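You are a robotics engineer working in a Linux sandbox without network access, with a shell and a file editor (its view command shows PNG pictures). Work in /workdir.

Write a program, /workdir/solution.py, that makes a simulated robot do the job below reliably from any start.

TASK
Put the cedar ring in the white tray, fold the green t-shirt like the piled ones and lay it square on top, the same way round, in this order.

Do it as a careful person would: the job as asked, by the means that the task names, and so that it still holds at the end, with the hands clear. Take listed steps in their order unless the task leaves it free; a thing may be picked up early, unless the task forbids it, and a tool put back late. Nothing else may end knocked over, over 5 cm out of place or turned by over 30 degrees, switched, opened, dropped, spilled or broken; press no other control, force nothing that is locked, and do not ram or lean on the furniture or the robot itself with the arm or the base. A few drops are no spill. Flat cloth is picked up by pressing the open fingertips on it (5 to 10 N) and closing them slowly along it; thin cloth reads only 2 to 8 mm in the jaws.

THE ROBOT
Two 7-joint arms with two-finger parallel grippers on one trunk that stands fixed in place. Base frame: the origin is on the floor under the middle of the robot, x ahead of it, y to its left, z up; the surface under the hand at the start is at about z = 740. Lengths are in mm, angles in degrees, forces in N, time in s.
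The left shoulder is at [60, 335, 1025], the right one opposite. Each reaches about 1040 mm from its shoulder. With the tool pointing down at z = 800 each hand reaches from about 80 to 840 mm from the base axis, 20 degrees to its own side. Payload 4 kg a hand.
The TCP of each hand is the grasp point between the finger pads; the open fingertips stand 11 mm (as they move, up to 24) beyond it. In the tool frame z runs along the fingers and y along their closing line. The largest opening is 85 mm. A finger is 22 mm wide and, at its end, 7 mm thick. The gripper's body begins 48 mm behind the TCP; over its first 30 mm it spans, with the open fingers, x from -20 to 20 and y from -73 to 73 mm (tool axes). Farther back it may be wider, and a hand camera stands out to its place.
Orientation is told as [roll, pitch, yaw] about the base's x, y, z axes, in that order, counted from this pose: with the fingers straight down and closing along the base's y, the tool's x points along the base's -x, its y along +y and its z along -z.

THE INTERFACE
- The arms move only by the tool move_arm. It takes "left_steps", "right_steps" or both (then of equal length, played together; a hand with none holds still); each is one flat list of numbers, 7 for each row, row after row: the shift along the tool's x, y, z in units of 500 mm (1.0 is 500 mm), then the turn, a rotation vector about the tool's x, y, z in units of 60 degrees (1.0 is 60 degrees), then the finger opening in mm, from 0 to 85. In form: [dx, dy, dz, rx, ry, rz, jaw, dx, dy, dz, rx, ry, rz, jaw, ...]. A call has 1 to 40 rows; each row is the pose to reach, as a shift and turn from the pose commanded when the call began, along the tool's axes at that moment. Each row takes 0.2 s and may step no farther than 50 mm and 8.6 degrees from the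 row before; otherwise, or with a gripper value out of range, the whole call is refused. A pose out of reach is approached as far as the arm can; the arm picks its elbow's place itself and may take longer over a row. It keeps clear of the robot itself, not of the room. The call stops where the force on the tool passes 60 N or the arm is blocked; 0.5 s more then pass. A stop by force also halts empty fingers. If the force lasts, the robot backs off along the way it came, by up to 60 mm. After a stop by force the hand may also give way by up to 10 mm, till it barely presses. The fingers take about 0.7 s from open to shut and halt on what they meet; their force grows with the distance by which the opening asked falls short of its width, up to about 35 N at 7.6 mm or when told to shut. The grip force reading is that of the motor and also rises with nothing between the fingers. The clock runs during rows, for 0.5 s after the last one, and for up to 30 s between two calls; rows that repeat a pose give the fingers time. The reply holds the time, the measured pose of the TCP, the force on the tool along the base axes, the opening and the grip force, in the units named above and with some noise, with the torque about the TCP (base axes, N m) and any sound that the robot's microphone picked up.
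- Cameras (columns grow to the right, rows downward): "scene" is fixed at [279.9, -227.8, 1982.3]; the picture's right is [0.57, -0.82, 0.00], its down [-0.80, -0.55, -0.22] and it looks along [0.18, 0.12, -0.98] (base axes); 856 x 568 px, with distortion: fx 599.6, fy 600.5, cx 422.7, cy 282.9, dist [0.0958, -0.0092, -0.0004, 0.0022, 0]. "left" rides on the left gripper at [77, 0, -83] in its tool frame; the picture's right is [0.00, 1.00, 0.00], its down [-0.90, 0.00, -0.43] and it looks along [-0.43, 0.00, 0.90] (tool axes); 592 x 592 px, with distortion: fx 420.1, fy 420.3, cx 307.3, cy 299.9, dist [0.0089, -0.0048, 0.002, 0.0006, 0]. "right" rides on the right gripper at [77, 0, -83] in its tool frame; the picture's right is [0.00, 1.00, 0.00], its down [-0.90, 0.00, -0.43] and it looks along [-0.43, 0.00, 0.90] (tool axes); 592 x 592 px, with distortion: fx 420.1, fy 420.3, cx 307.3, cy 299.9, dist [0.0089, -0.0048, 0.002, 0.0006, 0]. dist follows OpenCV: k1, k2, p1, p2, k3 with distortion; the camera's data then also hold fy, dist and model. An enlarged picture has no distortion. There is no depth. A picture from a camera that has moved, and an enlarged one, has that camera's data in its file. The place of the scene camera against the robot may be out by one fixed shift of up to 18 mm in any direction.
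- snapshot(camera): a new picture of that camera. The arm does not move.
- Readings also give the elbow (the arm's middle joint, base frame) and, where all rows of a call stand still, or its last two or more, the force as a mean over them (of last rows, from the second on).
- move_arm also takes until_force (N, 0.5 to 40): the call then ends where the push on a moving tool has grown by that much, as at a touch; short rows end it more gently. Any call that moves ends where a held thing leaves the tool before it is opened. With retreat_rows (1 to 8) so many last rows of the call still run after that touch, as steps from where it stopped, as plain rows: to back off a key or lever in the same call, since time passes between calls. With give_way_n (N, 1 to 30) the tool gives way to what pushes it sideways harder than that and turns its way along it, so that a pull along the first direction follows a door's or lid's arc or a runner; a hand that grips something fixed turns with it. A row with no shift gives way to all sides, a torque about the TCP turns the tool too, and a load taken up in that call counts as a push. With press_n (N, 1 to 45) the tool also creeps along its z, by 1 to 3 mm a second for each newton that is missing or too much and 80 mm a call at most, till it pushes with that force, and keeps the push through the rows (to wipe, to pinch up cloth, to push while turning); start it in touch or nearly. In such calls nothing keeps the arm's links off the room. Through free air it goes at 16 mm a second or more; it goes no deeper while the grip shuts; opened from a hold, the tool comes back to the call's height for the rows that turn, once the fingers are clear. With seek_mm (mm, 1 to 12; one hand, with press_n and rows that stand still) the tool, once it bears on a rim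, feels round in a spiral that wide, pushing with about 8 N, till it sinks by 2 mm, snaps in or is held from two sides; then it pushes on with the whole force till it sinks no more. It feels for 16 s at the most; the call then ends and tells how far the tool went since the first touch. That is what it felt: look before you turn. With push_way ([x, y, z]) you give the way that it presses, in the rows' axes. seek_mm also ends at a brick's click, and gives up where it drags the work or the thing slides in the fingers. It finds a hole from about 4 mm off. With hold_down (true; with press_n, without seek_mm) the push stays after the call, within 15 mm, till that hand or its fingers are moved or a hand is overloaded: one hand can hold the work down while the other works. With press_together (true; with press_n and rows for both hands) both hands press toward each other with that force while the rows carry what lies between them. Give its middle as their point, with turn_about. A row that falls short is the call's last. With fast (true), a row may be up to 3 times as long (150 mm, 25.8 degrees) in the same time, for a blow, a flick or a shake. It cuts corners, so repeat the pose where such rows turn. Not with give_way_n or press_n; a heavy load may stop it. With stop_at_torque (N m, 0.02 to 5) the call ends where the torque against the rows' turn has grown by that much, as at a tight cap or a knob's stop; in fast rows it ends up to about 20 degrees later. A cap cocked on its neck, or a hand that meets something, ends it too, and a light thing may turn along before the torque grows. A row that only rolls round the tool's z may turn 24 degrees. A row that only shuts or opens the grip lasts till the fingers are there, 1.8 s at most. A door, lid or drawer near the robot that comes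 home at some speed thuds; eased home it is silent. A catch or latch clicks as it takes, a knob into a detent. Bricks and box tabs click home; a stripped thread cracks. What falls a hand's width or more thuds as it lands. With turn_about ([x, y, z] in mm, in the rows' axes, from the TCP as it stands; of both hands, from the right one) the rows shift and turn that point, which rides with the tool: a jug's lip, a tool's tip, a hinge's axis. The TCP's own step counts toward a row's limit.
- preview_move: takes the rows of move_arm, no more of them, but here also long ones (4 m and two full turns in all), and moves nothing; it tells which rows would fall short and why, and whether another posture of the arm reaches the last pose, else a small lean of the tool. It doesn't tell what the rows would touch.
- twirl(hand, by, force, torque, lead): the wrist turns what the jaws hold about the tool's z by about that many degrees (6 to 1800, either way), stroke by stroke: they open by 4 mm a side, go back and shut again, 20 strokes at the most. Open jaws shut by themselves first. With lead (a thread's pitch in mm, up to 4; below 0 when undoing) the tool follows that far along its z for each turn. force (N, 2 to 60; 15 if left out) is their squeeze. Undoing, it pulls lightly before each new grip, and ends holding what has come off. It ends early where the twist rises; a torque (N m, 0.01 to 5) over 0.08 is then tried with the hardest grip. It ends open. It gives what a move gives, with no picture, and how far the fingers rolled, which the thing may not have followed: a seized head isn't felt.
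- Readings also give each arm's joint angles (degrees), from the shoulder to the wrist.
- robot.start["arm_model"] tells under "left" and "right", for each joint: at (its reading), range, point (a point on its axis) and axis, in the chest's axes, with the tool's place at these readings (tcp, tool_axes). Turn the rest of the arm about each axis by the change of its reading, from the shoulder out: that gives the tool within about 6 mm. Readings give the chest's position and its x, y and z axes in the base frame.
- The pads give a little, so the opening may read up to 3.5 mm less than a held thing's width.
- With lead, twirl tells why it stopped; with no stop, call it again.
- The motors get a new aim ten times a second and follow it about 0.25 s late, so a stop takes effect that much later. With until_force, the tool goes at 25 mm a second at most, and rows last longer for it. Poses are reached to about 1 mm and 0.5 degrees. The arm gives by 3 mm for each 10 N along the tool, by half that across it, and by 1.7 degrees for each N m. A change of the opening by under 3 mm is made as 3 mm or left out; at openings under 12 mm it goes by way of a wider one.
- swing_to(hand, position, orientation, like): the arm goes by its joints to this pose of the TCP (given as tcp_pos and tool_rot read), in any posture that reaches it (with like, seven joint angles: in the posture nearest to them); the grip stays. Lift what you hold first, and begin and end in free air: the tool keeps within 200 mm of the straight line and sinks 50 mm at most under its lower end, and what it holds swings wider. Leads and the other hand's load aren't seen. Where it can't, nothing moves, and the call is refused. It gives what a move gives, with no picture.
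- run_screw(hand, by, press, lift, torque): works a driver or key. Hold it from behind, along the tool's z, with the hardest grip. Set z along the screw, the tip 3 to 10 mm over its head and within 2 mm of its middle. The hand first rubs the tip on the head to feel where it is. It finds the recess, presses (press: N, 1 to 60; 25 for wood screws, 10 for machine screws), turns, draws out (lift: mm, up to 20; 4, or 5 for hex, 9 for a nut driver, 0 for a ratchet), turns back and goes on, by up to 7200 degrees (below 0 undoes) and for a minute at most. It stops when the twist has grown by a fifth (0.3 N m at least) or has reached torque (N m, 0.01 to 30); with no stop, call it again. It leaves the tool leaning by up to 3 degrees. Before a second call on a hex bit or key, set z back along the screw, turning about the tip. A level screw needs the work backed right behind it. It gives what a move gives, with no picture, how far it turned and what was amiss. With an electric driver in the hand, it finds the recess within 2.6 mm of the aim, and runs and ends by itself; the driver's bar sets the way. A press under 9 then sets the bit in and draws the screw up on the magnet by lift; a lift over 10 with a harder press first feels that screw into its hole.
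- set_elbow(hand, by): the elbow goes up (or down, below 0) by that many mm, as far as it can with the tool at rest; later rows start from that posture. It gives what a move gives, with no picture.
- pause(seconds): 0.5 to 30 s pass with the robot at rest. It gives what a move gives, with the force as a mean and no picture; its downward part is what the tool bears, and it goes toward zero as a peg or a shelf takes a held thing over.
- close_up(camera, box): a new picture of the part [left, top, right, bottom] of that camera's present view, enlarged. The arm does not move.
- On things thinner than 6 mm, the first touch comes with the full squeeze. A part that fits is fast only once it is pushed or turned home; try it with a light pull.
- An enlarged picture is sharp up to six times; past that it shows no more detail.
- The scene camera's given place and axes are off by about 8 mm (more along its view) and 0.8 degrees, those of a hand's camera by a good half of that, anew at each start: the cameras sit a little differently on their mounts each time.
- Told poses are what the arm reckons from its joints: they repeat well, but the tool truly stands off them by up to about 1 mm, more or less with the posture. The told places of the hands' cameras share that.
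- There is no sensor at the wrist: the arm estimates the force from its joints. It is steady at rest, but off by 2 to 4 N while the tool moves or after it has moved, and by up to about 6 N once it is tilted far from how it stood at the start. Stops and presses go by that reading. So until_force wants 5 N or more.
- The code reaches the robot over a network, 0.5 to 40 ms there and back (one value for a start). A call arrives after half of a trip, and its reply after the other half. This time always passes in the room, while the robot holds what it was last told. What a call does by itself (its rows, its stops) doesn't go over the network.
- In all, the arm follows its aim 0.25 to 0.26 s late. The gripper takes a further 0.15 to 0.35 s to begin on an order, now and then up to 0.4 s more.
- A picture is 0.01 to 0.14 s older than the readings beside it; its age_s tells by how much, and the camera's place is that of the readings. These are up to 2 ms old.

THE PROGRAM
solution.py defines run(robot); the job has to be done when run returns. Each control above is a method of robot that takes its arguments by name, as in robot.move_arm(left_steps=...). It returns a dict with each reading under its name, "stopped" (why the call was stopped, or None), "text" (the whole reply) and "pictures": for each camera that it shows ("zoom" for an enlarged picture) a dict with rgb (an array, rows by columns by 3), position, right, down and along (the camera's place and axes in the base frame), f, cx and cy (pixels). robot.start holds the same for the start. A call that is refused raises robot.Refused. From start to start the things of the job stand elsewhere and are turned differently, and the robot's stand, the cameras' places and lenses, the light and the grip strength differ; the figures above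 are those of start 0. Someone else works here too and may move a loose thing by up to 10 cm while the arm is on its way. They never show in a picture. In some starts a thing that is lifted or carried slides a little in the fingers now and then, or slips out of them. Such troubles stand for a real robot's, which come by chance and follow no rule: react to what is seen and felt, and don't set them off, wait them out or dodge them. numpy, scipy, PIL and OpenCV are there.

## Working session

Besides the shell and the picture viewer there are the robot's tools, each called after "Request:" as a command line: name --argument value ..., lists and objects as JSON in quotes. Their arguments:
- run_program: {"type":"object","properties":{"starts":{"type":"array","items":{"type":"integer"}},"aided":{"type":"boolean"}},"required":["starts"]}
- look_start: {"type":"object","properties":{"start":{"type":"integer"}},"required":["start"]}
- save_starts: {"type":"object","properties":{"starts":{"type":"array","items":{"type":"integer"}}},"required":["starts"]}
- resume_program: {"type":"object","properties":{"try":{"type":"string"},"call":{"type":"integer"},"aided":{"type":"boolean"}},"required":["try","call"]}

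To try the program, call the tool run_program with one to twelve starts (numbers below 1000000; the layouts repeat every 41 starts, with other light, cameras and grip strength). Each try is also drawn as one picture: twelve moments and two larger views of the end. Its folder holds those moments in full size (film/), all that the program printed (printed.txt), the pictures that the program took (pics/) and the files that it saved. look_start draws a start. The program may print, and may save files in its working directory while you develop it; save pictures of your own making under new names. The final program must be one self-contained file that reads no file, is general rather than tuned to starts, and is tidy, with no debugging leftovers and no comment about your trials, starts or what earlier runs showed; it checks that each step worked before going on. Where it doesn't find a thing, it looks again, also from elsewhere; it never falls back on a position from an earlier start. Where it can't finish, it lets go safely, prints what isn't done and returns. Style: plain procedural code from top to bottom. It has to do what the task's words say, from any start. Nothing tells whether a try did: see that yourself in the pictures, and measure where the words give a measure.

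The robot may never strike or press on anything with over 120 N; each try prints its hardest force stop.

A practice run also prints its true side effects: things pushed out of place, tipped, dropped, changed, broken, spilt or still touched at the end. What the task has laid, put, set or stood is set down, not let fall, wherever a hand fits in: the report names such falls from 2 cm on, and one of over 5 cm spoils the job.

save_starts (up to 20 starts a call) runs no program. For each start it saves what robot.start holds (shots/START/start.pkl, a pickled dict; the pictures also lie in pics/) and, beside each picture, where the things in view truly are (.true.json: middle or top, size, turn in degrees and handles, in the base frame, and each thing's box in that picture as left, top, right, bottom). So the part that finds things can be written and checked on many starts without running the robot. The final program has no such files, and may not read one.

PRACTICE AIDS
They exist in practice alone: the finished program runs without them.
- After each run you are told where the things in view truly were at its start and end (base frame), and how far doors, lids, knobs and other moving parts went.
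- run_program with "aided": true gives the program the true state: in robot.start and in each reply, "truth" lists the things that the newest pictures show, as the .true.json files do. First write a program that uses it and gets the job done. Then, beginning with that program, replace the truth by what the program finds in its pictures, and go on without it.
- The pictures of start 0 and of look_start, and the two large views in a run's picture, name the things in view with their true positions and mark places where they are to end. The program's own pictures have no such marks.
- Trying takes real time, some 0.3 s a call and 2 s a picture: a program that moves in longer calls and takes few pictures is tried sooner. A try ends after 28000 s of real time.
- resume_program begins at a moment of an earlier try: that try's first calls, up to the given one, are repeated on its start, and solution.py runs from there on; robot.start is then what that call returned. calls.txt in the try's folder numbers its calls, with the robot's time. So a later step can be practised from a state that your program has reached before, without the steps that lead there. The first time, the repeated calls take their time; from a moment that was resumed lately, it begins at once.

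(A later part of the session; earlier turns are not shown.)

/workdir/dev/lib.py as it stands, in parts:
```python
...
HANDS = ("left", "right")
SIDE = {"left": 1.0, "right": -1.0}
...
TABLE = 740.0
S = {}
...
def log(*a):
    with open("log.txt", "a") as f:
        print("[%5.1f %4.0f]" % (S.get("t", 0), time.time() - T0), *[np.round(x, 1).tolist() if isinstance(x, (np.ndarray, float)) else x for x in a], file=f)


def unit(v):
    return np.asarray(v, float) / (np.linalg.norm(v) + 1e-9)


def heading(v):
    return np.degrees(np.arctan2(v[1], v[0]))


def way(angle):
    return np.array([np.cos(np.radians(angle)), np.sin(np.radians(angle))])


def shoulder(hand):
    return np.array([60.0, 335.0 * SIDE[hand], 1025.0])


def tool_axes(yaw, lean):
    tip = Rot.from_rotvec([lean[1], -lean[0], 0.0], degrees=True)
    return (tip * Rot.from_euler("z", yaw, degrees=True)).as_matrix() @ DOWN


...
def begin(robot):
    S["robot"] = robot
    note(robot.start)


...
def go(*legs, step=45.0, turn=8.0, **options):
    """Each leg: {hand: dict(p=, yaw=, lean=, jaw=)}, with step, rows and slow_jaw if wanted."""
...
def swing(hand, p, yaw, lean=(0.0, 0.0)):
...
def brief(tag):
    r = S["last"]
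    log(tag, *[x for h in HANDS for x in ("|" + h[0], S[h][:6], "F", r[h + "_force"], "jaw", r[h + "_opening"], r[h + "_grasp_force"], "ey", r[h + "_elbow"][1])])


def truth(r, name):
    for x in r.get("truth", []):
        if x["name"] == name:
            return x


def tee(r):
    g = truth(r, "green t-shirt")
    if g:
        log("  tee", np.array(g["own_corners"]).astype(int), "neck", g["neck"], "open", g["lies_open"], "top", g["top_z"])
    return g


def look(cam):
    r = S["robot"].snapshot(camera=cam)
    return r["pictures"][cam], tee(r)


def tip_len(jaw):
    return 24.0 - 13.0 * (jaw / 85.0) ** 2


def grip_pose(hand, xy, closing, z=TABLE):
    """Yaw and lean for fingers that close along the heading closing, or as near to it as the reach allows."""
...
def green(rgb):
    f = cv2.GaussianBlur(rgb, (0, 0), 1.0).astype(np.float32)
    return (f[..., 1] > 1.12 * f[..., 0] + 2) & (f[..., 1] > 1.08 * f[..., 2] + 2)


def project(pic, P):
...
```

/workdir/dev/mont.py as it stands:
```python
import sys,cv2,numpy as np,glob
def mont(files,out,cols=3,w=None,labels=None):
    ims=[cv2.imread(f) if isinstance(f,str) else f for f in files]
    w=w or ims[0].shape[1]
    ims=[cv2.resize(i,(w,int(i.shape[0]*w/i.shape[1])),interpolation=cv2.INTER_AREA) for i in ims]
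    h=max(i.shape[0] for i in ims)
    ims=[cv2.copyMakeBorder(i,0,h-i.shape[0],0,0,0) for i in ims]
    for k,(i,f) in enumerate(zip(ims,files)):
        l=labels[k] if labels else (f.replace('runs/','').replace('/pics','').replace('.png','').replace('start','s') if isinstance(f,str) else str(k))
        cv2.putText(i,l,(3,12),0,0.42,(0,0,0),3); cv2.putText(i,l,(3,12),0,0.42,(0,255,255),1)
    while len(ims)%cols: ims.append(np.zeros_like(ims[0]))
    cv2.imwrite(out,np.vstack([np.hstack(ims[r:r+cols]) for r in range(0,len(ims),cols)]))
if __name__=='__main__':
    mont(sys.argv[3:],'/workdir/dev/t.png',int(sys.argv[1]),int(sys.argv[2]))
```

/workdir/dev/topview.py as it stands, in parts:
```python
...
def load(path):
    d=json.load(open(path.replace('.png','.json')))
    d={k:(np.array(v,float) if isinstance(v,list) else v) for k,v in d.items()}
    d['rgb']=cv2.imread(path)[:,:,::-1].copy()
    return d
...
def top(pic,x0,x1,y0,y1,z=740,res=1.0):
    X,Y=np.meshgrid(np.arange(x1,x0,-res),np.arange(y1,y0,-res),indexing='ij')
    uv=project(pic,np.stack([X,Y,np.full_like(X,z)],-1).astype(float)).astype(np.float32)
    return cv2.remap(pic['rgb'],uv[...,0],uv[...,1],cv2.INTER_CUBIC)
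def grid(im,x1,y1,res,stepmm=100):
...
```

```bash
cd /workdir; ls runs/006_start13; cat runs/006_start13/log.txt
```

```text
calls.txt
film
film.png
log.txt
pics
printed.txt
solution.py
[  0.0    0]   tee [[489, 0, 741], [561, 9, 741], [617, -94, 741], [513, 81, 741]] neck [652.0, -18.0, 745.0] open 0.2 top 851.0
[  7.8    4] swing right [-8.0, 1.5, 0.0, 95.1, 0.0, 83.4, 8.0] [-17.0, 1.9, -8.2, 94.7, 0.3, 83.5, 8.7]
[ 16.1    8] swing left [0.9, 1.1, 0.0, 95.6, 0.0, 83.4, -0.9] [-4.3, 1.2, -4.1, 95.3, 0.1, 83.5, 0.4]
[ 19.4   13] above |l [380.2, 329.9, 1100.0, 179.8, -0.1, 0.0] F [1.4, 0.4, 0.1] jaw 85.3 0.1 ey 336.0 |r [610.1, -81.0, 771.7, 206.3, 0.0, 0.2] F [2.1, 1.7, 0.5] jaw 45.2 0.2 ey -232.1
[ 20.9   20] touch |l [380.0, 330.0, 1100.1, 179.8, -0.1, 0.0] F [1.4, 0.5, 0.1] jaw 85.3 0.1 ey 336.0 |r [610.9, -80.5, 765.4, 207.0, -0.0, 0.2] F [1.2, 1.3, 6.4] jaw 45.6 0.9 ey -231.0
[ 28.3   57] shut |l [379.9, 329.9, 1100.1, 179.8, -0.1, 0.0] F [1.4, 0.5, 0.0] jaw 85.3 0.1 ey 336.0 |r [611.2, -77.9, 767.3, 206.4, 0.4, -0.1] F [0.7, 0.7, 10.3] jaw 6.1 7.0 ey -227.1
[ 34.2   91] laid |l [380.1, 329.9, 1100.1, 179.8, 0.0, 0.0] F [1.1, 1.4, 0.6] jaw 85.3 0.1 ey 336.0 |r [518.7, -232.5, 773.8, 180.0, -0.4, -0.0] F [1.6, 0.9, -0.3] jaw 3.7 31.9 ey -306.9
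[ 39.7  107]   tee [[462, 114, 742], [606, 31, 748], [517, -242, 741], [616, 151, 741]] neck [562.0, -29.0, 742.0] open 0.4 top 789.0
[ 45.2  115] above |l [612.1, 141.0, 771.9, 158.3, 0.1, 0.2] F [-0.9, 1.4, -0.1] jaw 45.2 0.2 ey 272.0 |r [518.8, -229.9, 772.7, 172.4, 0.1, 0.5] F [2.4, 1.0, -1.3] jaw 45.2 0.1 ey -299.0
[ 47.4  127] touch |l [612.1, 138.8, 766.3, 158.1, 0.3, -0.7] F [-1.5, 1.2, 7.6] jaw 44.9 1.7 ey 274.0 |r [519.9, -228.1, 764.4, 172.4, 0.5, 0.0] F [2.4, 3.2, 6.9] jaw 47.6 4.5 ey -292.8
[ 56.3  192] shut |l [613.3, 137.0, 768.4, 158.2, 0.2, -0.2] F [-0.4, -1.8, 14.1] jaw 6.5 10.7 ey 270.1 |r [520.4, -229.3, 767.9, 172.6, 0.3, -0.1] F [2.3, 5.6, 12.7] jaw 6.5 25.2 ey -294.0
[ 59.4  216] up |l [481.0, 190.8, 1192.0, 180.0, 19.6, 0.8] F [0.8, 1.1, 0.3] jaw 4.4 31.8 ey 327.8 |r [483.6, -193.5, 1192.9, 179.5, 19.1, -0.2] F [1.6, 2.6, -2.2] jaw 6.1 24.5 ey -325.8
[ 60.9  228] stopped: stopped in row 3 (left hand): the force on the tool changed by as much as was asked; the commanded pose now lies on the row's line, as far along as the tool got
[ 60.9  228] taut |l [480.9, 200.5, 1193.1, 179.7, 19.8, 0.1] F [1.1, -2.8, -0.3] jaw 4.4 31.9 ey 330.0 |r [483.2, -205.5, 1193.4, 179.9, 19.2, 0.4] F [2.5, 6.3, -1.8] jaw 6.5 24.0 ey -328.0
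[ 60.9  228] gap 406.0
[ 60.9  230]   tee [[468, 118, 894], [517, -157, 917], [490, -207, 1174], [483, 201, 1175]] neck [491.0, -10.0, 1076.0] open 0.1 top 1206.0
[ 66.6  270] laid |l [778.5, 202.2, 772.1, 179.9, 19.8, 0.2] F [1.5, -2.7, 2.4] jaw 4.4 31.7 ey 336.1 |r [780.4, -201.5, 771.8, 179.7, 19.7, -0.3] F [1.8, 4.6, -0.8] jaw 6.1 23.7 ey -325.9
[ 72.6  287]   tee [[508, 122, 755], [536, -187, 749], [794, -210, 750], [788, 202, 748]] neck [713.0, -14.0, 742.0] open 0.7 top 776.0
[ 78.8  293] above |l [517.4, 114.9, 772.5, 236.6, -0.2, -0.1] F [-0.4, 0.2, 0.1] jaw 45.2 0.0 ey 261.2 |r [544.9, -177.9, 771.8, 134.5, -0.1, -0.1] F [2.0, 0.5, -1.5] jaw 45.2 0.1 ey -308.9
[ 80.3  299] touch |l [518.8, 114.4, 763.5, 236.6, 0.1, -0.3] F [-0.1, 0.6, 5.9] jaw 45.6 0.4 ey 259.0 |r [544.9, -178.5, 763.5, 134.0, 0.3, 0.1] F [1.4, 0.7, 5.3] jaw 45.6 0.8 ey -308.1
[ 88.1  333] shut |l [519.8, 113.5, 766.3, 236.7, 0.5, -0.1] F [1.4, 0.1, 9.1] jaw 4.8 5.0 ey 256.8 |r [546.5, -176.6, 766.0, 134.3, 0.3, -0.1] F [3.5, 2.6, 7.4] jaw 4.4 3.1 ey -305.9
[ 90.8  345] up |l [481.7, 144.5, 1196.5, 179.8, 19.2, 0.3] F [1.5, -2.3, 0.3] jaw 2.4 32.4 ey 331.9 |r [480.0, -145.7, 1196.2, 179.8, 19.5, 0.0] F [1.2, 5.3, -2.4] jaw 2.7 31.8 ey -338.2
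[ 92.1  351] stopped: stopped in row 2 (left hand): the force on the tool changed by as much as was asked; the commanded pose now lies on the row's line, as far along as the tool got
[ 92.1  351] taut |l [480.9, 148.9, 1197.8, 179.5, 19.3, -0.2] F [0.6, -2.9, 0.6] jaw 2.4 32.0 ey 334.0 |r [479.3, -150.5, 1198.0, 180.1, 19.7, 0.4] F [3.2, 8.0, -1.0] jaw 2.7 31.7 ey -339.1
[ 92.1  351] gap 299.4
[ 92.1  353]   tee [[483, 149, 1189], [478, -152, 1184], [474, -184, 860], [469, 177, 860]] neck [481.0, -14.0, 779.0] open 0.2 top 1195.0
[ 97.9  377] laid |l [782.1, 148.5, 773.6, 179.6, 20.0, 0.3] F [1.0, -3.3, 1.5] jaw 2.4 31.8 ey 320.0 |r [781.1, -148.3, 772.7, 179.9, 20.0, -0.1] F [2.3, 6.1, -1.0] jaw 2.7 31.5 ey -315.9
[105.5  394]   tee [[769, 158, 762], [762, -142, 752], [519, -239, 750], [510, 194, 750]] neck [411.0, -11.0, 742.0] open 0.9 top 768.0
```

```bash
cd /workdir; python3 dev/mont.py 3 560 $(ls runs/006_start13/pics/*_left.png | tail -3) $(ls runs/006_start8/pics/*_left.png | tail -3); for s in 3 8; do grep -E "tee|gap|!!|stopped" runs/006_start$s/log.txt | cut -c1-220; done; cat runs/006_start13/calls.txt | tr '\n' ';'
```

```text
[  0.0    0]   tee [[389, 100, 741], [461, 109, 741], [517, 6, 741], [413, 181, 741]] neck [552.0, 82.0, 745.0] open 0.2 top 851.0
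[ 39.9  118]   tee [[371, 207, 742], [505, 131, 754], [417, -147, 741], [511, 266, 741]] neck [445.0, 77.0, 742.0] open 0.4 top 795.0
[ 60.5  234] stopped: stopped in row 3 (right hand): the force on the tool changed by as much as was asked; the commanded pose now lies on the row's line, as far along as the tool got
[ 60.5  234] gap 432.3
[ 60.5  238]   tee [[373, 224, 900], [390, -60, 905], [392, -117, 1165], [386, 315, 1173]] neck [400.0, 97.0, 1089.0] open 0.2 top 1198.0
[ 63.7  256] !! left hand out of reach, approached as far as the arm can row 12 (row 12: joint 4 at its end (1 is at the shoulder); short by 29.0 mm and 0.0 degrees) [[-5.6, -34.1, -7.7, 145.0, -4.7, 49.0, 0.8], [45.0, 0
[ 69.9  288]   tee [[229, 3, 48], [290, -214, 7], [186, -133, 55], [273, 143, 12]] neck [243.0, 83.0, 15.0] open 0.3 top 85.0
[ 93.1  368] gap 503.8
[ 93.1  372]   tee [[229, 3, 48], [290, -214, 7], [185, -133, 55], [273, 143, 12]] neck [243.0, 83.0, 15.0] open 0.3 top 85.0
[ 97.6  388] !! left hand out of reach, approached as far as the arm can row 12 (row 12: joint 4 at its end (1 is at the shoulder); short by 27.0 mm and 0.0 degrees) [[-104.8, 45.7, -152.4, 145.1, 38.5, 68.5, -64.9], [61
[103.3  410]   tee [[229, 3, 48], [290, -214, 7], [186, -133, 55], [273, 143, 12]] neck [243.0, 83.0, 15.0] open 0.3 top 85.0
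[  0.0    0]   tee [[691, 140, 741], [619, 131, 741], [563, 234, 741], [667, 59, 741]] neck [528.0, 158.0, 745.0] open 0.2 top 851.0
[ 42.3  140]   tee [[596, 147, 751], [617, 304, 744], [534, 237, 742], [563, -28, 741]] neck [468.0, 89.0, 742.0] open 0.4 top 783.0
[ 61.8  251] stopped: stopped in row 3 (right hand): the force on the tool changed by as much as was asked; the commanded pose now lies on the row's line, as far along as the tool got
[ 61.8  251] gap 263.3
[ 61.8  253]   tee [[596, 119, 988], [579, 332, 1124], [542, 281, 1172], [537, 18, 1159]] neck [529.0, 86.0, 1044.0] open 0.2 top 1195.0
[ 74.0  301]   tee [[726, 126, 742], [864, 344, 745], [840, 283, 765], [836, 18, 747]] neck [727.0, 104.0, 750.0] open 0.3 top 784.0
[ 92.6  369] stopped: stopped in row 4 (left hand): the force on the tool changed by as much as was asked; the commanded pose now lies on the row's line, as far along as the tool got
[ 92.6  369] gap 283.4
[ 92.6  371]   tee [[533, 12, 1169], [538, 294, 1175], [547, 233, 1176], [503, 38, 1004]] neck [522.0, 11.0, 1194.0] open 0.2 top 1199.0
[103.7  419]   tee [[834, 29, 752], [825, 290, 746], [875, 226, 760], [581, 27, 754]] neck [830.0, 25.0, 775.0] open 0.4 top 781.0
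1 7.8 s swing_to;2 16.1 s swing_to;3 19.4 s move_arm;4 20.9 s move_arm;5 28.3 s move_arm;6 34.2 s move_arm;7 37.1 s move_arm;8 39.7 s move_arm;9 39.7 s snapshot;10 42.5 s move_arm;11 45.2 s move_arm;12 47.4 s move_arm;13 56.3 s move_arm;14 59.4 s move_arm;15 60.9 s move_arm;16 60.9 s snapshot;17 66.6 s move_arm;18 69.1 s move_arm;19 72.6 s move_arm;20 72.6 s snapshot;21 75.3 s move_arm;22 78.8 s move_arm;23 80.3 s move_arm;24 88.1 s move_arm;25 90.8 s move_arm;26 92.1 s move_arm;27 92.1 s snapshot;28 97.9 s move_arm;29 101.8 s move_arm;30 105.5 s move_arm;31 105.5 s snapshot;
```

View /workdir/dev/t.png

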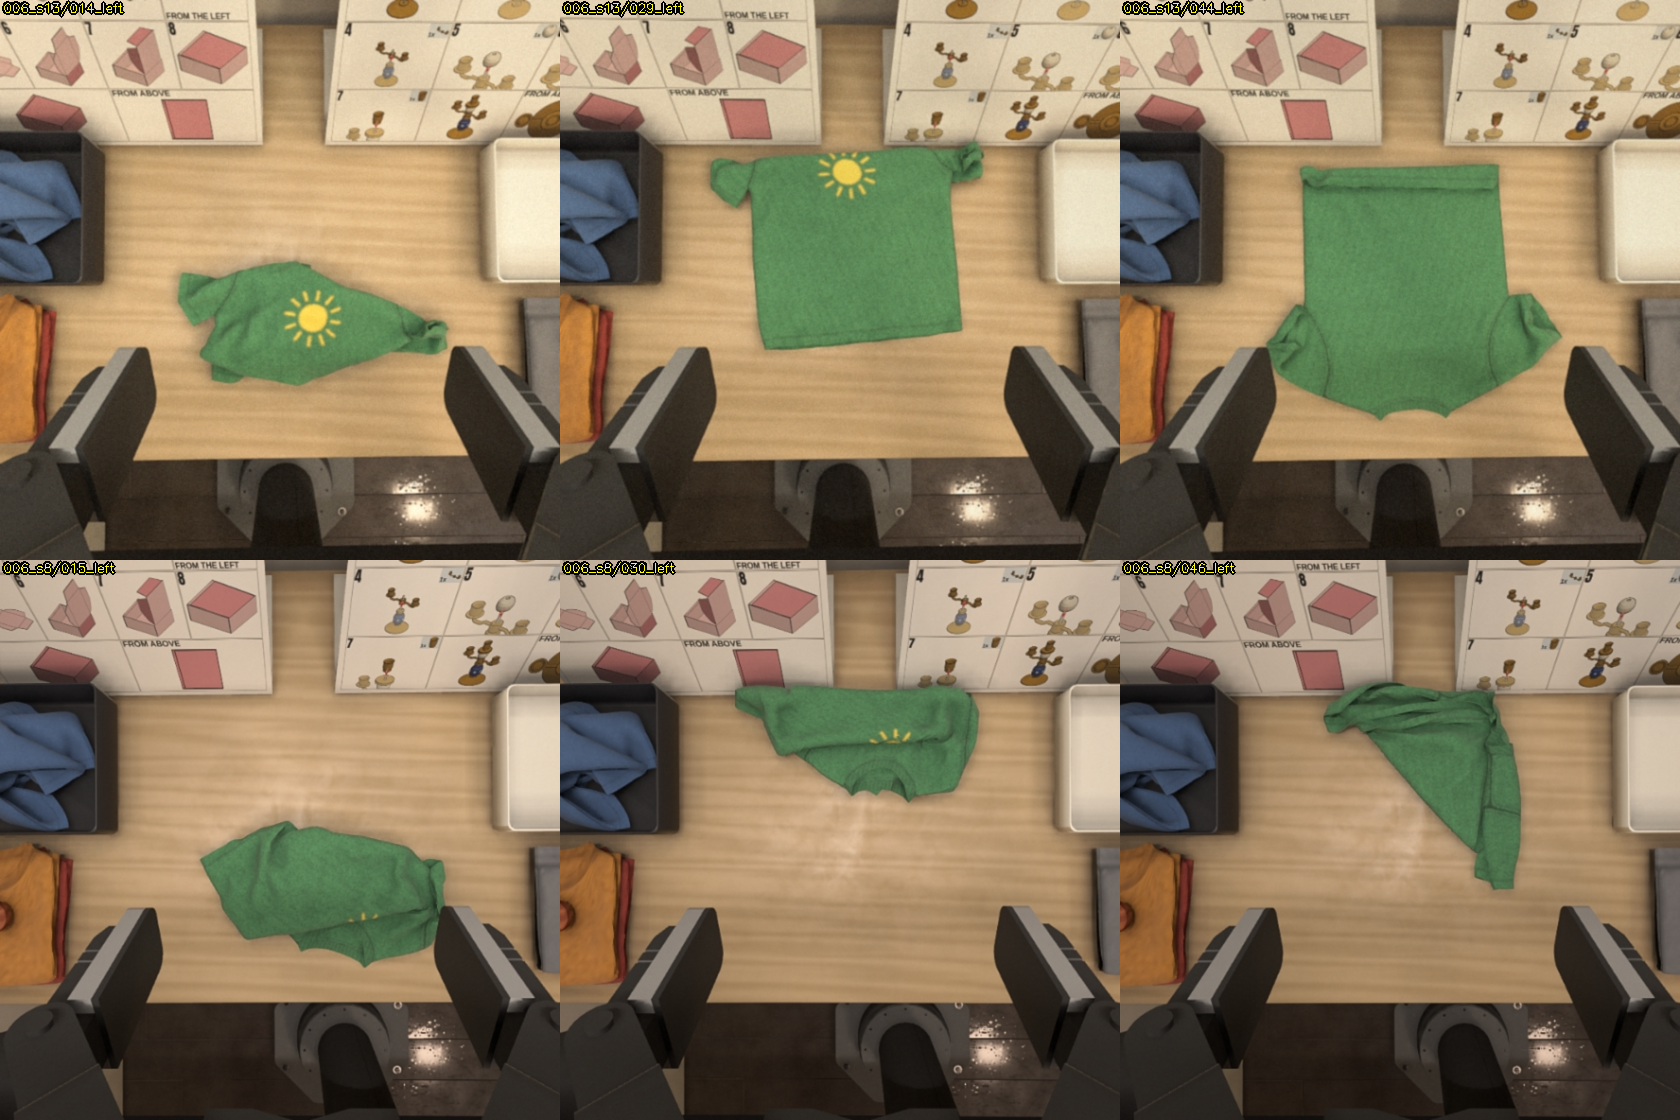

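```bash
cd /workdir
python3 - <<'E'
import sys; sys.path.insert(0,'dev')
from topview import *
a=grid(top(load('runs/006_start13/pics/044_left.png'),380.,830.,-280.,250.,743,0.7),830,250,0.7,50)
b=grid(top(load('runs/006_start13/pics/029_left.png'),400.,850.,-280.,250.,743,0.7),850,250,0.7,50)
cv2.imwrite('dev/t.png',np.hstack([a,b])[:,:,::-1])
E
```

```text
(no output)
```

View /workdir/dev/t.png

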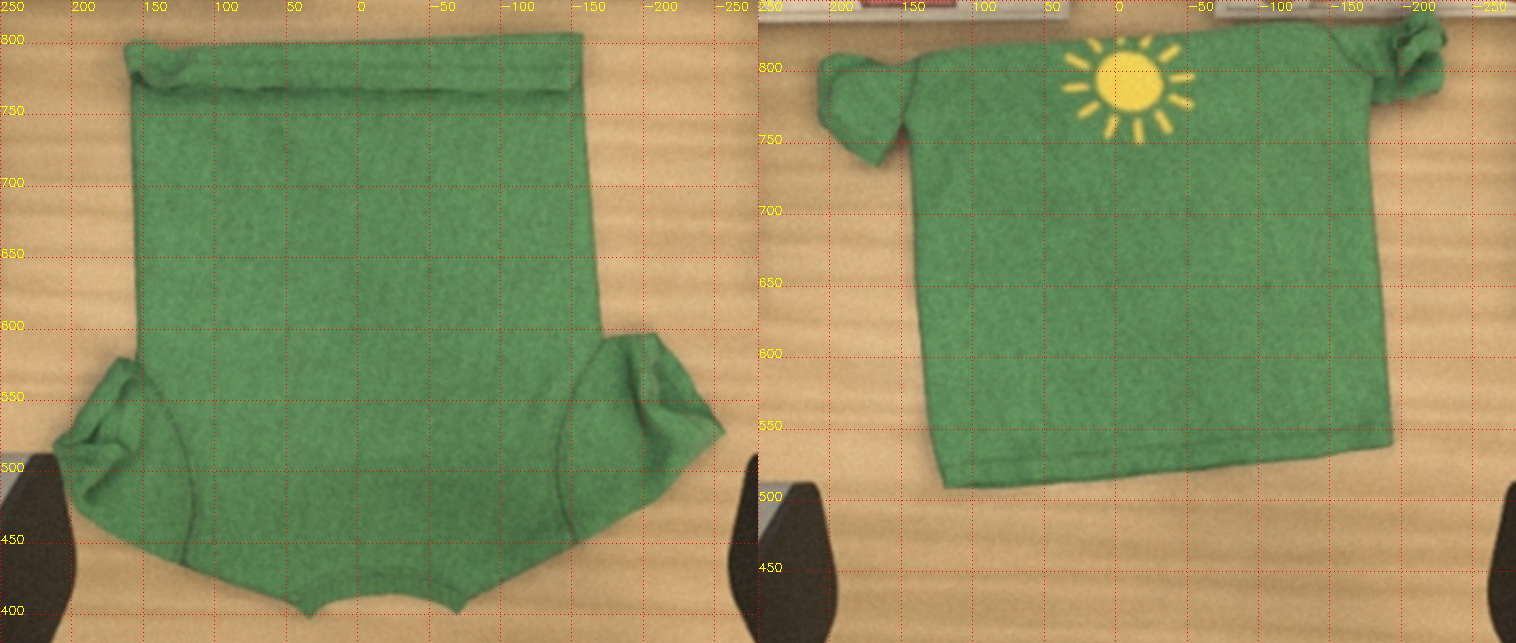

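```bash
cd /workdir; cat > dev/lib2.py <<'E'


RES = 2.0
HALF = np.array([[0, 0], [0, 158], [248, 160], [245, 200], [315, 238], [395, 137], [430, 60], [438, 52], [427, 30], [425, 0]], float)
OUTLINE = np.vstack([HALF[1:], HALF[-2:0:-1] * [1, -1]])


def grid(o):
    X, Y = np.meshgrid(np.arange(280, 900, RES) + o[0], np.arange(-420, 620, RES) + o[1], indexing="ij")
    return np.stack([X, Y], -1)


def flat_view(pic, G, z):
    uv = project(pic, np.dstack([G, np.full(G.shape[:2], z)])).astype(np.float32)
    return cv2.remap(pic["rgb"], uv[..., 0], uv[..., 1], cv2.INTER_LINEAR)


def shirt_outline(pic, o, z=744.0):
    G = grid(o)
    m = cv2.morphologyEx(green(flat_view(pic, G, z)).astype(np.uint8), cv2.MORPH_OPEN, np.ones((2, 2)))
    cs, _ = cv2.findContours(m, cv2.RETR_EXTERNAL, cv2.CHAIN_APPROX_NONE)
    c = max(cs, key=cv2.contourArea)[:, 0]
    return G[c[:, 1], c[:, 0]]


def resample(poly, step):
    closed = np.vstack([poly, poly[:1]])
    s = np.r_[0, np.cumsum(np.linalg.norm(np.diff(closed, axis=0), axis=1))]
    t = np.arange(0, s[-1], step)
    return np.stack([np.interp(t, s, closed[:, k]) for k in range(2)], -1)


def fit_flat(contour):
    from scipy.spatial import cKDTree
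    model = resample(OUTLINE, 6.0)
    pts = resample(contour, 2.0)
    tree = cKDTree(pts)
    best = None
    for a in range(0, 360, 30):
        R = np.array([way(a), way(a + 90)])
        t = pts.mean(0) - model.mean(0) @ R
        for it in range(30):
            P = model @ R + t
            d, i = tree.query(P)
            w = 1 / (1 + (d / max(4.0, 40 - 2 * it)) ** 2)
            mp, mq = np.average(model, 0, w), np.average(pts[i], 0, w)
            H = ((model - mp) * w[:, None]).T @ (pts[i] - mq)
            a2 = np.degrees(np.arctan2(H[0, 1] - H[1, 0], H[0, 0] + H[1, 1]))
            R = np.array([way(a2), way(a2 + 90)])
            t = mq - mp @ R
        cost = np.minimum(d, 25).mean()
        if best is None or cost < best[0]:
            best = (cost, t, R)
    return best


def view(o, hand="left"):
    other = "right" if hand == "left" else "left"
    go({other: dict(p=[400, SIDE[other] * 330, 1080], yaw=180, lean=[0, 0], jaw=85), hand: dict(p=o + [400, 0, 1250], yaw=180, lean=[25.4, 0], jaw=85)})
    return look(hand)


def tip_pose(tip, yaw, lean, jaw, up=0.0):
    R = tool_axes(yaw, lean)
    return dict(p=np.r_[tip[:2], tip[2] if len(tip) > 2 else TABLE] - tip_len(jaw) * R[:, 2] + [0, 0, up + 11 * abs(R[2, 0])], yaw=yaw, lean=np.array(lean, float), jaw=jaw)


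def pinch2(aims, jaw=36.0, up=0.0, steps=(24, 13, 0), clear=120):
    """aims: {hand: (xy, yaw, lean)}"""
    def at(j, u):
        return {h: tip_pose(*aims[h], j, u) for h in aims}
    go(at(jaw, clear), at(jaw, 12), {**at(jaw, up), "step": 5}, {**at(jaw, up), "rows": 1})
    brief("touch")
    go(*[at(j, up) for j in steps], {**at(0, up), "rows": 1})
    brief("shut")


def radial(hand, xy, amount):
    return amount * unit(np.asarray(xy[:2]) - shoulder(hand)[:2])


def let_go(hands, jaw=30, up=100):
    go({**{h: dict(jaw=jaw) for h in hands}, "rows": 2}, {**{h: dict(by=[0, 0, 30]) for h in hands}, "step": 15}, {h: dict(by=[0, 0, up]) for h in hands})
E
cat > dev/e4.py <<'E'

def hem_lay(o, a, b, c, face_up):
    if a[1] < b[1]:
        a, b = b, a
    d = unit(a - b)
    inward = np.array([d[1], -d[0]]); inward *= np.sign(inward @ (c - a))
    pts = {"left": a - 13 * d + 12 * inward, "right": b + 13 * d + 12 * inward}
    go({"left": dict(p=[*a, 1000], lean=[0, 0]), "right": dict(p=[*(b - [0, 100]), 1000], lean=[0, 0])})
    pinch2({h: (pts[h], *grip_pose(h, pts[h], heading(d))) for h in HANDS})
    n = inward if face_up else -inward
    turn = (-90 - heading(n) + 180) % 360 - 180
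    gap = np.linalg.norm(pts["left"] - pts["right"])
    yaw0 = {h: S[h][3] for h in HANDS}
    def pair(m, ang, half, lean):
        dd = way(heading(d) + ang)
        out = {}
        for h in HANDS:
            p = m + np.r_[SIDE[h] * half * dd, 0]
            out[h] = dict(p=p, yaw=yaw0[h] + ang, lean=radial(h, p, lean))
        return out
    m0 = np.r_[(pts["left"] + pts["right"]) / 2, 860]
    m1 = o + [580, 60, 1230]
    go(pair(m0, 0, gap / 2, 0), pair(m1, 0, gap / 2, 30))
    brief("up")
    go(*[pair(m1 + np.array([0, 150, 0]) * f, turn * f, gap / 2, 30) for f in (0.25, 0.5, 0.75, 1)])
    brief("turned")
    look("scene")
    go(pair(o + [580, 230, 1150], turn, gap / 2, 30), pair(o + [580, -130, 800], turn, gap / 2, 20), pair(o + [580, -230, 775], turn, gap / 2, 20), step=35)
    brief("laid")
    let_go(HANDS)


def side_fold(o, side, contour, t, R):
    loc = (contour - t) @ R.T
    sl = loc[(loc[:, 0] > 230)]
    tip = sl[np.argmax(sl @ [0.2, side])]
    pts = [np.array([12.0, side * 145.0]), tip - [2, side * 14]]
    world = [p @ R + t for p in pts]
    order = HANDS if world[0][1] > world[1][1] else HANDS[::-1]
    aims = {h: (w, *grip_pose(h, w, heading(R[1]))) for h, w in zip(order, world)}
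    log("fold", side, pts, aims)
    pinch2(aims)
    legs = []
    for f in np.linspace(0, 1, 9)[1:]:
        leg = {}
        for h, p in zip(order, pts):
            r = abs(p[1]) - 94.5
            y = side * (94.5 + r * np.cos(np.pi * f))
            xy = np.array([p[0], y]) @ R + t
            leg[h] = tip_pose(xy, aims[h][1], aims[h][2] * (1 - f), 0.0, 0.75 * r * np.sin(np.pi * f) + 10 * f)
        legs.append(leg)
    go(*legs, step=25)
    brief("folded")
    let_go(HANDS)


def run(robot):
    begin(robot)
    g = tee(robot.start)
    o = np.zeros(3)
    oc = np.array(g["own_corners"])[:, :2]
    hem_lay(o, oc[0], oc[1], np.array(g["centre"][:2]), True)
    pic, g = view(o)
    contour = shirt_outline(pic, o)
    cost, t, R = fit_flat(contour)
    log("fit", cost, t, heading(R[0]))
    for side in (1, -1):
        side_fold(o, side, contour, t, R)
        view(o)
E
cat dev/lib.py dev/lib2.py dev/e4.py > solution.py
```

```text
(no output)
```

Request:
resume_program --try "006_start13" --call 20 --aided true

```text
start 13: the program ran to its end; ended at 142 s after 22 calls; force stops 0; side effects: none; picture: runs/007_start13/film.png
truly, at the start (base frame, mm): cedar ring middle [485.0, 455.0, 790.0], turned -81.0 degrees; tee tray top [717.0, -460.0, 744.0], turned -90.0 degrees; green t-shirt middle [568.0, 4.0, 772.0], its own corners (two of the hem, then the upper outer ends) [[489.0, 0.0, 741.0], [561.0, 9.0, 741.0], [617.0, -94.0, 741.0], [513.0, 81.0, 741.0]], the middle of its top edge [652.0, -18.0, 745.0], 20% lying open; folded orange t-shirt middle [486.0, 460.0, 771.0], turned -89.0 degrees; folded red t-shirt middle [485.0, 452.0, 750.0], turned -91.0 degrees; blue shorts middle [721.0, 430.0, 775.0], its own corners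 (two of the hem, then the upper outer ends) [[672.0, 446.0, 745.0], [714.0, 330.0, 745.0], [755.0, 379.0, 745.0], [752.0, 423.0, 745.0]], the middle of its top edge [815.0, 459.0, 749.0], 26% lying open; tub middle [717.0, 430.0, 777.0], turned -90.0 degrees
truly, at the end (base frame, mm): cedar ring middle [485.0, 455.0, 790.0], turned -81.0 degrees; tee tray top [717.0, -460.0, 744.0], turned -90.0 degrees; green t-shirt middle [601.0, -60.0, 750.0], its own corners (two of the hem, then the upper outer ends) [[699.0, -177.0, 756.0], [474.0, -207.0, 778.0], [645.0, 34.0, 749.0], [586.0, 34.0, 773.0]], the middle of its top edge [614.0, 127.0, 742.0], 46% lying open; cedar block middle [445.0, -485.0, 779.0], turned -73.0 degrees; brush middle [520.0, -485.0, 784.0], turned -88.0 degrees; folded grey shorts middle [486.0, -482.0, 763.0], turned -89.0 degrees; folded black shorts middle [473.0, -492.0, 747.0], turned -91.0 degrees
```

```bash
cd /workdir; d=$(ls -d runs/* | tail -1); echo $d; cut -c1-260 $d/log.txt; python3 dev/mont.py 3 560 $(ls $d/pics/*_left.png | tail -3)
```

```text
runs/007_start13
[ 72.6  239]   tee [[508, 122, 755], [536, -187, 749], [794, -210, 750], [788, 202, 748]] neck [713.0, -14.0, 742.0] open 0.7 top 776.0
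[ 78.0  245] touch |l [522.0, 108.5, 764.9, 185.1, 0.1, -0.5] F [-0.4, 1.5, 6.7] jaw 36.7 0.4 ey 288.1 |r [546.9, -172.2, 764.8, 185.5, 0.1, 0.2] F [2.9, -1.2, 6.5] jaw 36.4 1.0 ey -336.0
[ 84.7  274] shut |l [522.4, 107.1, 766.2, 185.1, 0.5, -0.3] F [1.2, -1.9, 8.4] jaw 4.1 9.7 ey 285.0 |r [547.6, -170.2, 766.1, 185.0, 0.1, 0.0] F [1.4, 3.5, 8.4] jaw 4.4 7.2 ey -333.0
[ 87.6  287] up |l [570.5, 201.7, 1225.7, 185.1, 28.3, -7.2] F [2.1, 1.3, -1.7] jaw 4.1 9.1 ey 361.0 |r [593.0, -82.4, 1224.1, 185.2, 26.6, 12.5] F [1.3, 4.6, -2.5] jaw 4.1 5.6 ey -338.0
[ 91.4  300] turned |l [720.6, 209.8, 1230.2, 89.9, 29.6, -5.2] F [-3.0, 1.3, 0.7] jaw 4.1 8.9 ey 356.9 |r [439.7, 211.0, 1228.7, 89.6, 17.4, 24.3] F [5.3, 1.7, -1.1] jaw 4.1 5.6 ey -178.0
[ 91.4  302]   tee [[729, 215, 1217], [442, 229, 1222], [434, 260, 888], [793, 197, 908]] neck [604.0, 208.0, 815.0] open 0.1 top 1230.0
[ 96.1  320] laid |l [722.5, -233.0, 776.0, 89.8, 23.9, -20.4] F [-0.5, 1.4, 2.0] jaw 3.7 8.7 ey 114.1 |r [440.4, -226.5, 773.0, 89.9, 19.5, 6.0] F [5.8, 2.4, -0.3] jaw 4.1 5.3 ey -239.1
[102.4  333]   tee [[740, -233, 753], [437, -232, 774], [382, 67, 744], [832, 0, 754]] neck [617.0, 127.0, 742.0] open 0.9 top 775.0
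[102.4  333] fit 9.0 [585.7, -290.0] 84.3
[102.4  333] fold 1 [array([ 12., 145.]), array([324.17435295, 222.98864033])] {'right': (array([ 442.55674761, -263.71464735]), np.float64(264.34036377414407), array([0., 0.])), 'left': (array([395.73451663,  54.62908723]), np.float64(84.34036377414405), arra
[107.0  339] touch |l [395.9, 57.5, 765.3, 84.2, 0.1, 0.3] F [-0.6, 1.7, 5.9] jaw 36.4 0.5 ey 223.2 |r [441.0, -264.1, 762.7, 263.9, -0.1, -0.1] F [2.6, -1.3, 3.6] jaw 35.7 0.2 ey -474.0
[110.0  352] shut |l [396.9, 53.6, 766.2, 84.4, 0.5, -0.1] F [1.4, 1.9, 11.0] jaw 3.1 31.8 ey 221.9 |r [443.1, -263.6, 763.9, 264.9, 0.0, 0.0] F [3.0, 0.3, -0.4] jaw 0.0 24.8 ey -474.9
[113.8  367] folded |l [650.3, 29.3, 770.1, 84.4, -0.5, -0.1] F [-2.4, 2.4, 6.9] jaw 3.1 32.0 ey 218.0 |r [543.2, -274.8, 773.5, 263.9, 0.0, 0.0] F [2.1, 0.4, -0.7] jaw 0.0 25.0 ey -483.0
[121.1  385]   tee [[740, -233, 754], [472, -206, 778], [645, 34, 751], [831, 0, 754]] neck [614.0, 127.0, 742.0] open 0.7 top 778.0
[121.1  385] fold -1 [array([  12., -145.]), array([ 312.61065056, -220.44988248])] {'right': (array([ 731.14308226, -292.31407837]), np.float64(264.34036377414407), array([0., 0.])), 'left': (array([ 8.35871008e+02, -6.09588397e-01]), np.float64(132.519251059
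[125.6  389] touch |l [829.8, 6.4, 767.6, 132.4, 20.5, -22.1] F [-1.0, 2.5, 5.7] jaw 36.0 0.4 ey 260.8 |r [730.4, -291.2, 762.7, 264.2, -0.2, 0.2] F [-0.4, 0.0, 2.6] jaw 36.0 0.0 ey -422.9
[132.6  414] shut |l [827.8, 6.5, 768.4, 132.6, 20.3, -22.3] F [0.5, 1.3, 6.6] jaw 3.7 4.6 ey 262.9 |r [730.1, -292.1, 763.5, 264.7, 0.1, -0.0] F [0.5, 1.8, 4.2] jaw 0.0 25.4 ey -423.8
[136.3  429] folded |l [585.7, 26.5, 772.2, 132.4, -0.2, 0.2] F [1.4, 0.9, 5.2] jaw 3.1 4.7 ey 201.1 |r [630.9, -282.9, 771.5, 264.3, -0.2, -0.2] F [3.1, 2.1, 0.8] jaw 0.0 24.6 ey -467.9
[142.4  447]   tee [[699, -177, 756], [474, -207, 778], [645, 34, 749], [586, 34, 773]] neck [614.0, 127.0, 742.0] open 0.5 top 778.0
```

View /workdir/dev/t.png

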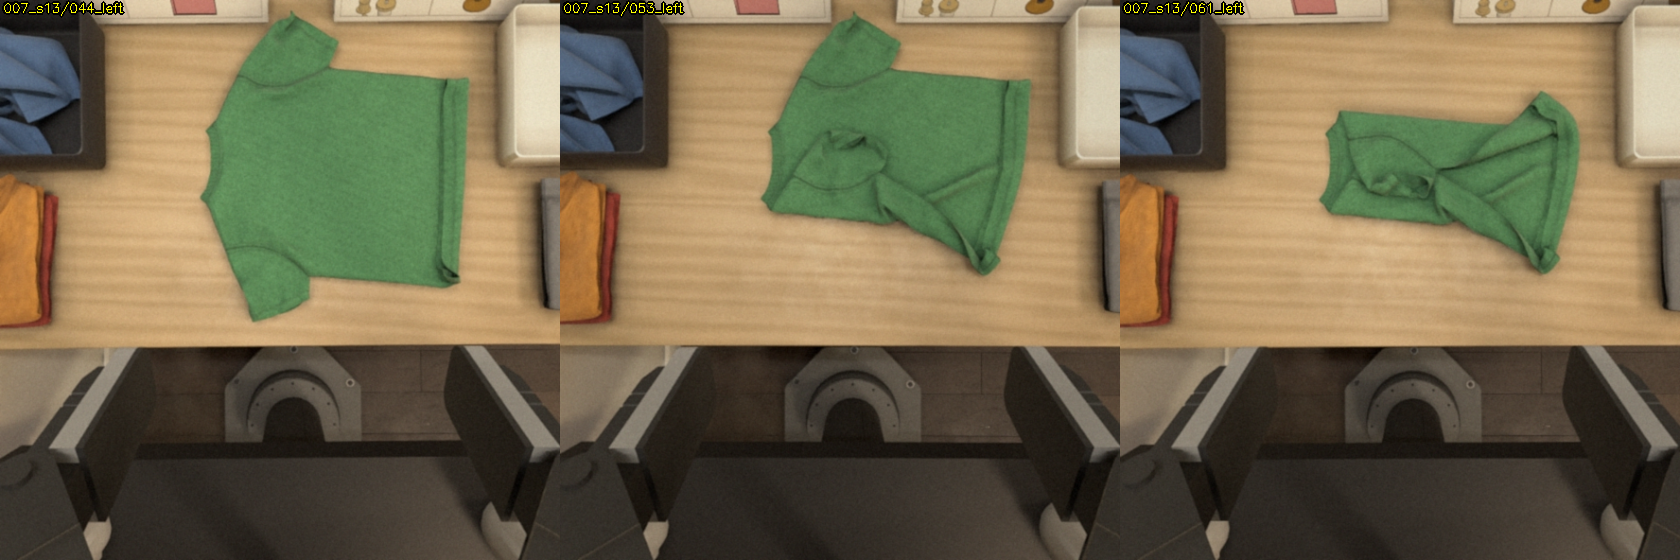

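```bash
cd /workdir; python3 - <<'E'
import pickle
d={}
for s in range(40):
    st=pickle.load(open(f'/workdir/shots/{s}/start.pkl','rb'))
    d[(round(st['left_tcp_pos'][0]),round(st['left_tcp_pos'][1]))]=s
open('dev/which.py','w').write('\n\ndef which(start):\n    d = %r\n    p = start["left_tcp_pos"]\n    return d[min(d, key=lambda k: abs(k[0] - p[0]) + abs(k[1] - p[1]))]\n'%d)
E
cat > dev/e5.py <<'E'

V = {}


def home():
    for h in ("right", "left"):
        swing(h, [400, SIDE[h] * 330, 1080], 180)


def one_drag(o, tip, c):
    d = unit(tip - c)
    h = "left" if d[1] > 0 else "right"
    xy = tip - 12 * d
    pinch2({h: (xy, *grip_pose(h, xy, heading(d)))}, jaw=40, steps=V["steps"])
    s = SIDE[h]
    go({h: dict(by=[0, 0, 200])}, {h: dict(p=o + [540, -s * 110, 1230], yaw=180)}, {h: dict(p=o + [540, -s * 60, 1050])}, {h: dict(p=o + [540, s * 220, 780], lean=[0, 0])})
    let_go([h], 40)


def two_lay(o, a, b, c):
    if a[1] < b[1]:
        a, b = b, a
    pts = {"left": a + 12 * unit(c - a), "right": b + 12 * unit(c - b)}
    go({"left": dict(p=[*(a + [0, 50]), 1000], lean=[0, 0]), "right": dict(p=[*(b - [0, 50]), 1000], lean=[0, 0])})
    pinch2({h: (pts[h], *grip_pose(h, pts[h], heading(c - pts[h]))) for h in HANDS}, jaw=40, steps=V["steps"])
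    gap = np.linalg.norm(a - b) - 30
    m = o + [480, 0, 1170]
    go({h: dict(by=[0, 0, 100]) for h in HANDS}, {h: dict(p=m + [0, SIDE[h] * gap / 2, 0], yaw=180, lean=[20, 0]) for h in HANDS})
    go({h: dict(by=[0, SIDE[h] * 150, 0]) for h in HANDS}, step=10, until_force=5)
    brief("taut")
    half = np.linalg.norm(S["left"][:3] - S["right"][:3]) / 2 - 6
    def both(x, z, **k):
        return {h: dict(p=o + [x, SIDE[h] * half, z], **k) for h in HANDS}
    go(both(400, 1110, lean=[0, 0]), both(680, 810), both(740, 775), step=40)
    let_go(HANDS, 40)


def hem_lay(o, a, b, c, face_up):
    if a[1] < b[1]:
        a, b = b, a
    d = unit(a - b)
    inward = np.array([d[1], -d[0]]); inward *= np.sign(inward @ (c - a))
    side_in, hem_in, kind = V["hem"]
    pts = {"left": a - side_in * d + hem_in * inward, "right": b + side_in * d + hem_in * inward}
    closing = {h: heading({"axis": inward, "hem": d, "diag": inward - SIDE[h] * d}[kind]) for h in HANDS}
    go({"left": dict(p=[*a, 1000], lean=[0, 0]), "right": dict(p=[*(b - [0, 100]), 1000], lean=[0, 0])})
    n = inward if face_up else -inward
    turn = (-90 - heading(n) + 180) % 360 - 180
    aims = {}
    for h in HANDS:
        yaw, lean = grip_pose(h, pts[h], closing[h])
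        if kind == "axis":
            yaw = (yaw + turn - 90) % 180 + 90 - turn
        aims[h] = (pts[h], yaw, lean)
    pinch2(aims, jaw=30, steps=V["steps"])
    gap = np.linalg.norm(pts["left"] - pts["right"])
    yaw0 = {h: S[h][3] for h in HANDS}
    def pair(m, ang, half, lean):
        dd = way(heading(d) + ang)
        out = {}
        for h in HANDS:
            p = m + np.r_[SIDE[h] * half * dd, 0]
            out[h] = dict(p=p, yaw=yaw0[h] + ang, lean=radial(h, p, lean))
        return out
    m0 = np.r_[(pts["left"] + pts["right"]) / 2, 860]
    m1 = o + [560, 60, 1230]
    go(pair(m0, 0, gap / 2, 0), pair(m1, 0, gap / 2, 30), *[pair(m1 + np.array([0, 160, 0]) * f, turn * f, gap / 2, 30) for f in (0.25, 0.5, 0.75, 1)])
    brief("turned")
    go(pair(o + [560, 230, 1180], turn, gap / 2, 30), pair(o + [560, -130, 830], turn, gap / 2, 20), pair(o + [560, -230, 775 + V["high"]], turn, gap / 2, 20), step=35)
    brief("laid")
    let_go(HANDS)


def side_fold(o, side, contour, t, R):
    loc = (contour - t) @ R.T
    sl = loc[(loc[:, 0] > 230)]
    tip = sl[np.argmax(sl @ [0.2, side])]
    corner = loc[np.argmax(loc @ [-1, side])]
    pts = [corner + [15, -side * 8], tip - [2, side * 10]]
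    world = [p @ R + t for p in pts]
    order = HANDS if world[0][1] > world[1][1] else HANDS[::-1]
    aims = {h: (w, *grip_pose(h, w, heading(R[1]))) for h, w in zip(order, world)}
    log("fold", side, pts)
    pinch2(aims, jaw=30, steps=V["steps"])
    legs = []
    for f in np.linspace(0, 1, 9)[1:]:
        leg = {}
        for h, p in zip(order, pts):
            r = abs(p[1]) - 94.5 - V["short"] / 2
            y = p[1] - side * r * (1 - np.cos(np.pi * f))
            xy = np.array([p[0], y]) @ R + t
            leg[h] = tip_pose(xy, aims[h][1], aims[h][2] * (1 - f), 0.0, 0.75 * r * np.sin(np.pi * f) + 14 * f)
        legs.append(leg)
    go(*legs, step=25)
    brief("folded")
    let_go(HANDS)


def half_fold(o, contour, t, R):
    loc = (contour - t) @ R.T
    cs = [loc[np.argmax(loc @ [-1, s])] + [8, -s * 16] for s in (1, -1)]
    world = [p @ R + t for p in cs]
    order = HANDS if world[0][0] > world[1][0] else HANDS[::-1]
    aims = {h: (w, *grip_pose(h, w, heading(R[0]))) for h, w in zip(order, world)}
    log("half", cs, aims)
    pinch2(aims, jaw=34, steps=V["steps"])
    legs = []
    for f in np.linspace(0, 1, 11)[1:]:
        leg = {}
        for h, p in zip(order, cs):
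            r = (385 - p[0]) / 2
            xy = np.array([p[0] + r * (1 - np.cos(np.pi * f)), p[1]]) @ R + t
            leg[h] = tip_pose(xy, aims[h][1], aims[h][2] * (1 - f) + f * radial(h, xy, 30 if h == "right" else 0), 0.0, 0.75 * r * np.sin(np.pi * f) + 25 * f)
        legs.append(leg)
    go(*legs, step=30)
    brief("halved")
    let_go(HANDS)


def transfer(o, contour, t, R):
    loc = (contour - t) @ R.T
    mid = loc[np.abs(loc[:, 1]) < 40]
    edge = np.median(mid[mid[:, 0] < 320, 0])
    part = loc[loc[:, 0] < edge + 100]
    xy = np.array([edge + 14, (part[:, 1].min() + part[:, 1].max()) / 2]) @ R + t
    go({"right": dict(p=[400, -400, 1080], yaw=180, lean=[0, 0])})
    yaw, lean = grip_pose("left", xy, heading(R[0]))
    pinch2({"left": (xy, yaw, lean)}, jaw=44, steps=V["steps"])
    turn = (0 - heading(-R[0]) + 180) % 360 - 180
    go({"left": dict(p=np.r_[xy + 70 * R[0], 900])}, {"left": dict(p=np.r_[xy + 130 * R[0], 1090])}, {"left": dict(p=o + [590, 460, 1090], yaw=yaw + turn, lean=[0, 0])}, {"left": {}, "rows": 4}, step=30)
    look("scene")
    go({"left": dict(p=o + [595, 460, 1020])}, {"left": dict(p=o + [440, 460, 860])}, {"left": dict(p=o + [386, 460, 812])}, step=20)
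    brief("placed")
    let_go(["left"], 40)
    go({"left": dict(p=o + [440, 440, 1050], yaw=180, lean=[25, 0], jaw=85)})
    look("left")


def run(robot):
    begin(robot)
    s = which(robot.start)
    V.update({
        13: dict(hem=(15, 7, "axis"), high=0, steps=(14, 0), short=30),
        1: dict(hem=(15, 7, "axis"), high=50, steps=(0,), short=30),
        2: dict(hem=(10, 5, "hem"), high=0, steps=(14, 0), short=30),
        5: dict(hem=(10, 5, "hem"), high=50, steps=(0,), short=30),
        6: dict(hem=(9, 9, "diag"), high=0, steps=(0,), short=20),
        3: dict(hem=(9, 9, "diag"), high=50, steps=(14, 0), short=20),
        8: dict(hem=(15, 7, "axis"), high=25, steps=(0,), short=20),
        23: dict(hem=(15, 3, "axis"), high=0, steps=(14, 0), short=20)}[s])
    g = tee(robot.start)
    o = np.array(truth(robot.start, "tee tray")["top"]) - [717, -460, 744]
    home()
    one_drag(o, np.array(g["own_corners"])[2, :2], np.array(g["centre"][:2]))
    pic, g = view(o)
    oc = np.array(g["own_corners"])[:, :2]
    two_lay(o, oc[2], oc[3], np.array(g["centre"][:2]))
    pic, g = view(o)
    oc = np.array(g["own_corners"])[:, :2]
    c = np.array(g["centre"][:2])
    e, f = oc[1] - oc[0], c - oc[0]
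    face_up = e[0] * f[1] - e[1] * f[0] > 0
    log("face_up", face_up)
    hem_lay(o, oc[0], oc[1], c, face_up)
    pic, g = view(o)
    contour = shirt_outline(pic, o)
    cost, t, R = fit_flat(contour)
    log("fit", cost, t, heading(R[0]))
    if cost > 12:
        return
    for side in (1, -1):
        side_fold(o, side, contour, t, R)
    pic, g = view(o)
    half_fold(o, shirt_outline(pic, o), t, R)
    pic, g = view(o)
    transfer(o, shirt_outline(pic, o), t, R)
E
cat dev/lib.py dev/lib2.py dev/which.py dev/e5.py > solution.py
```

```text
(no output)
```

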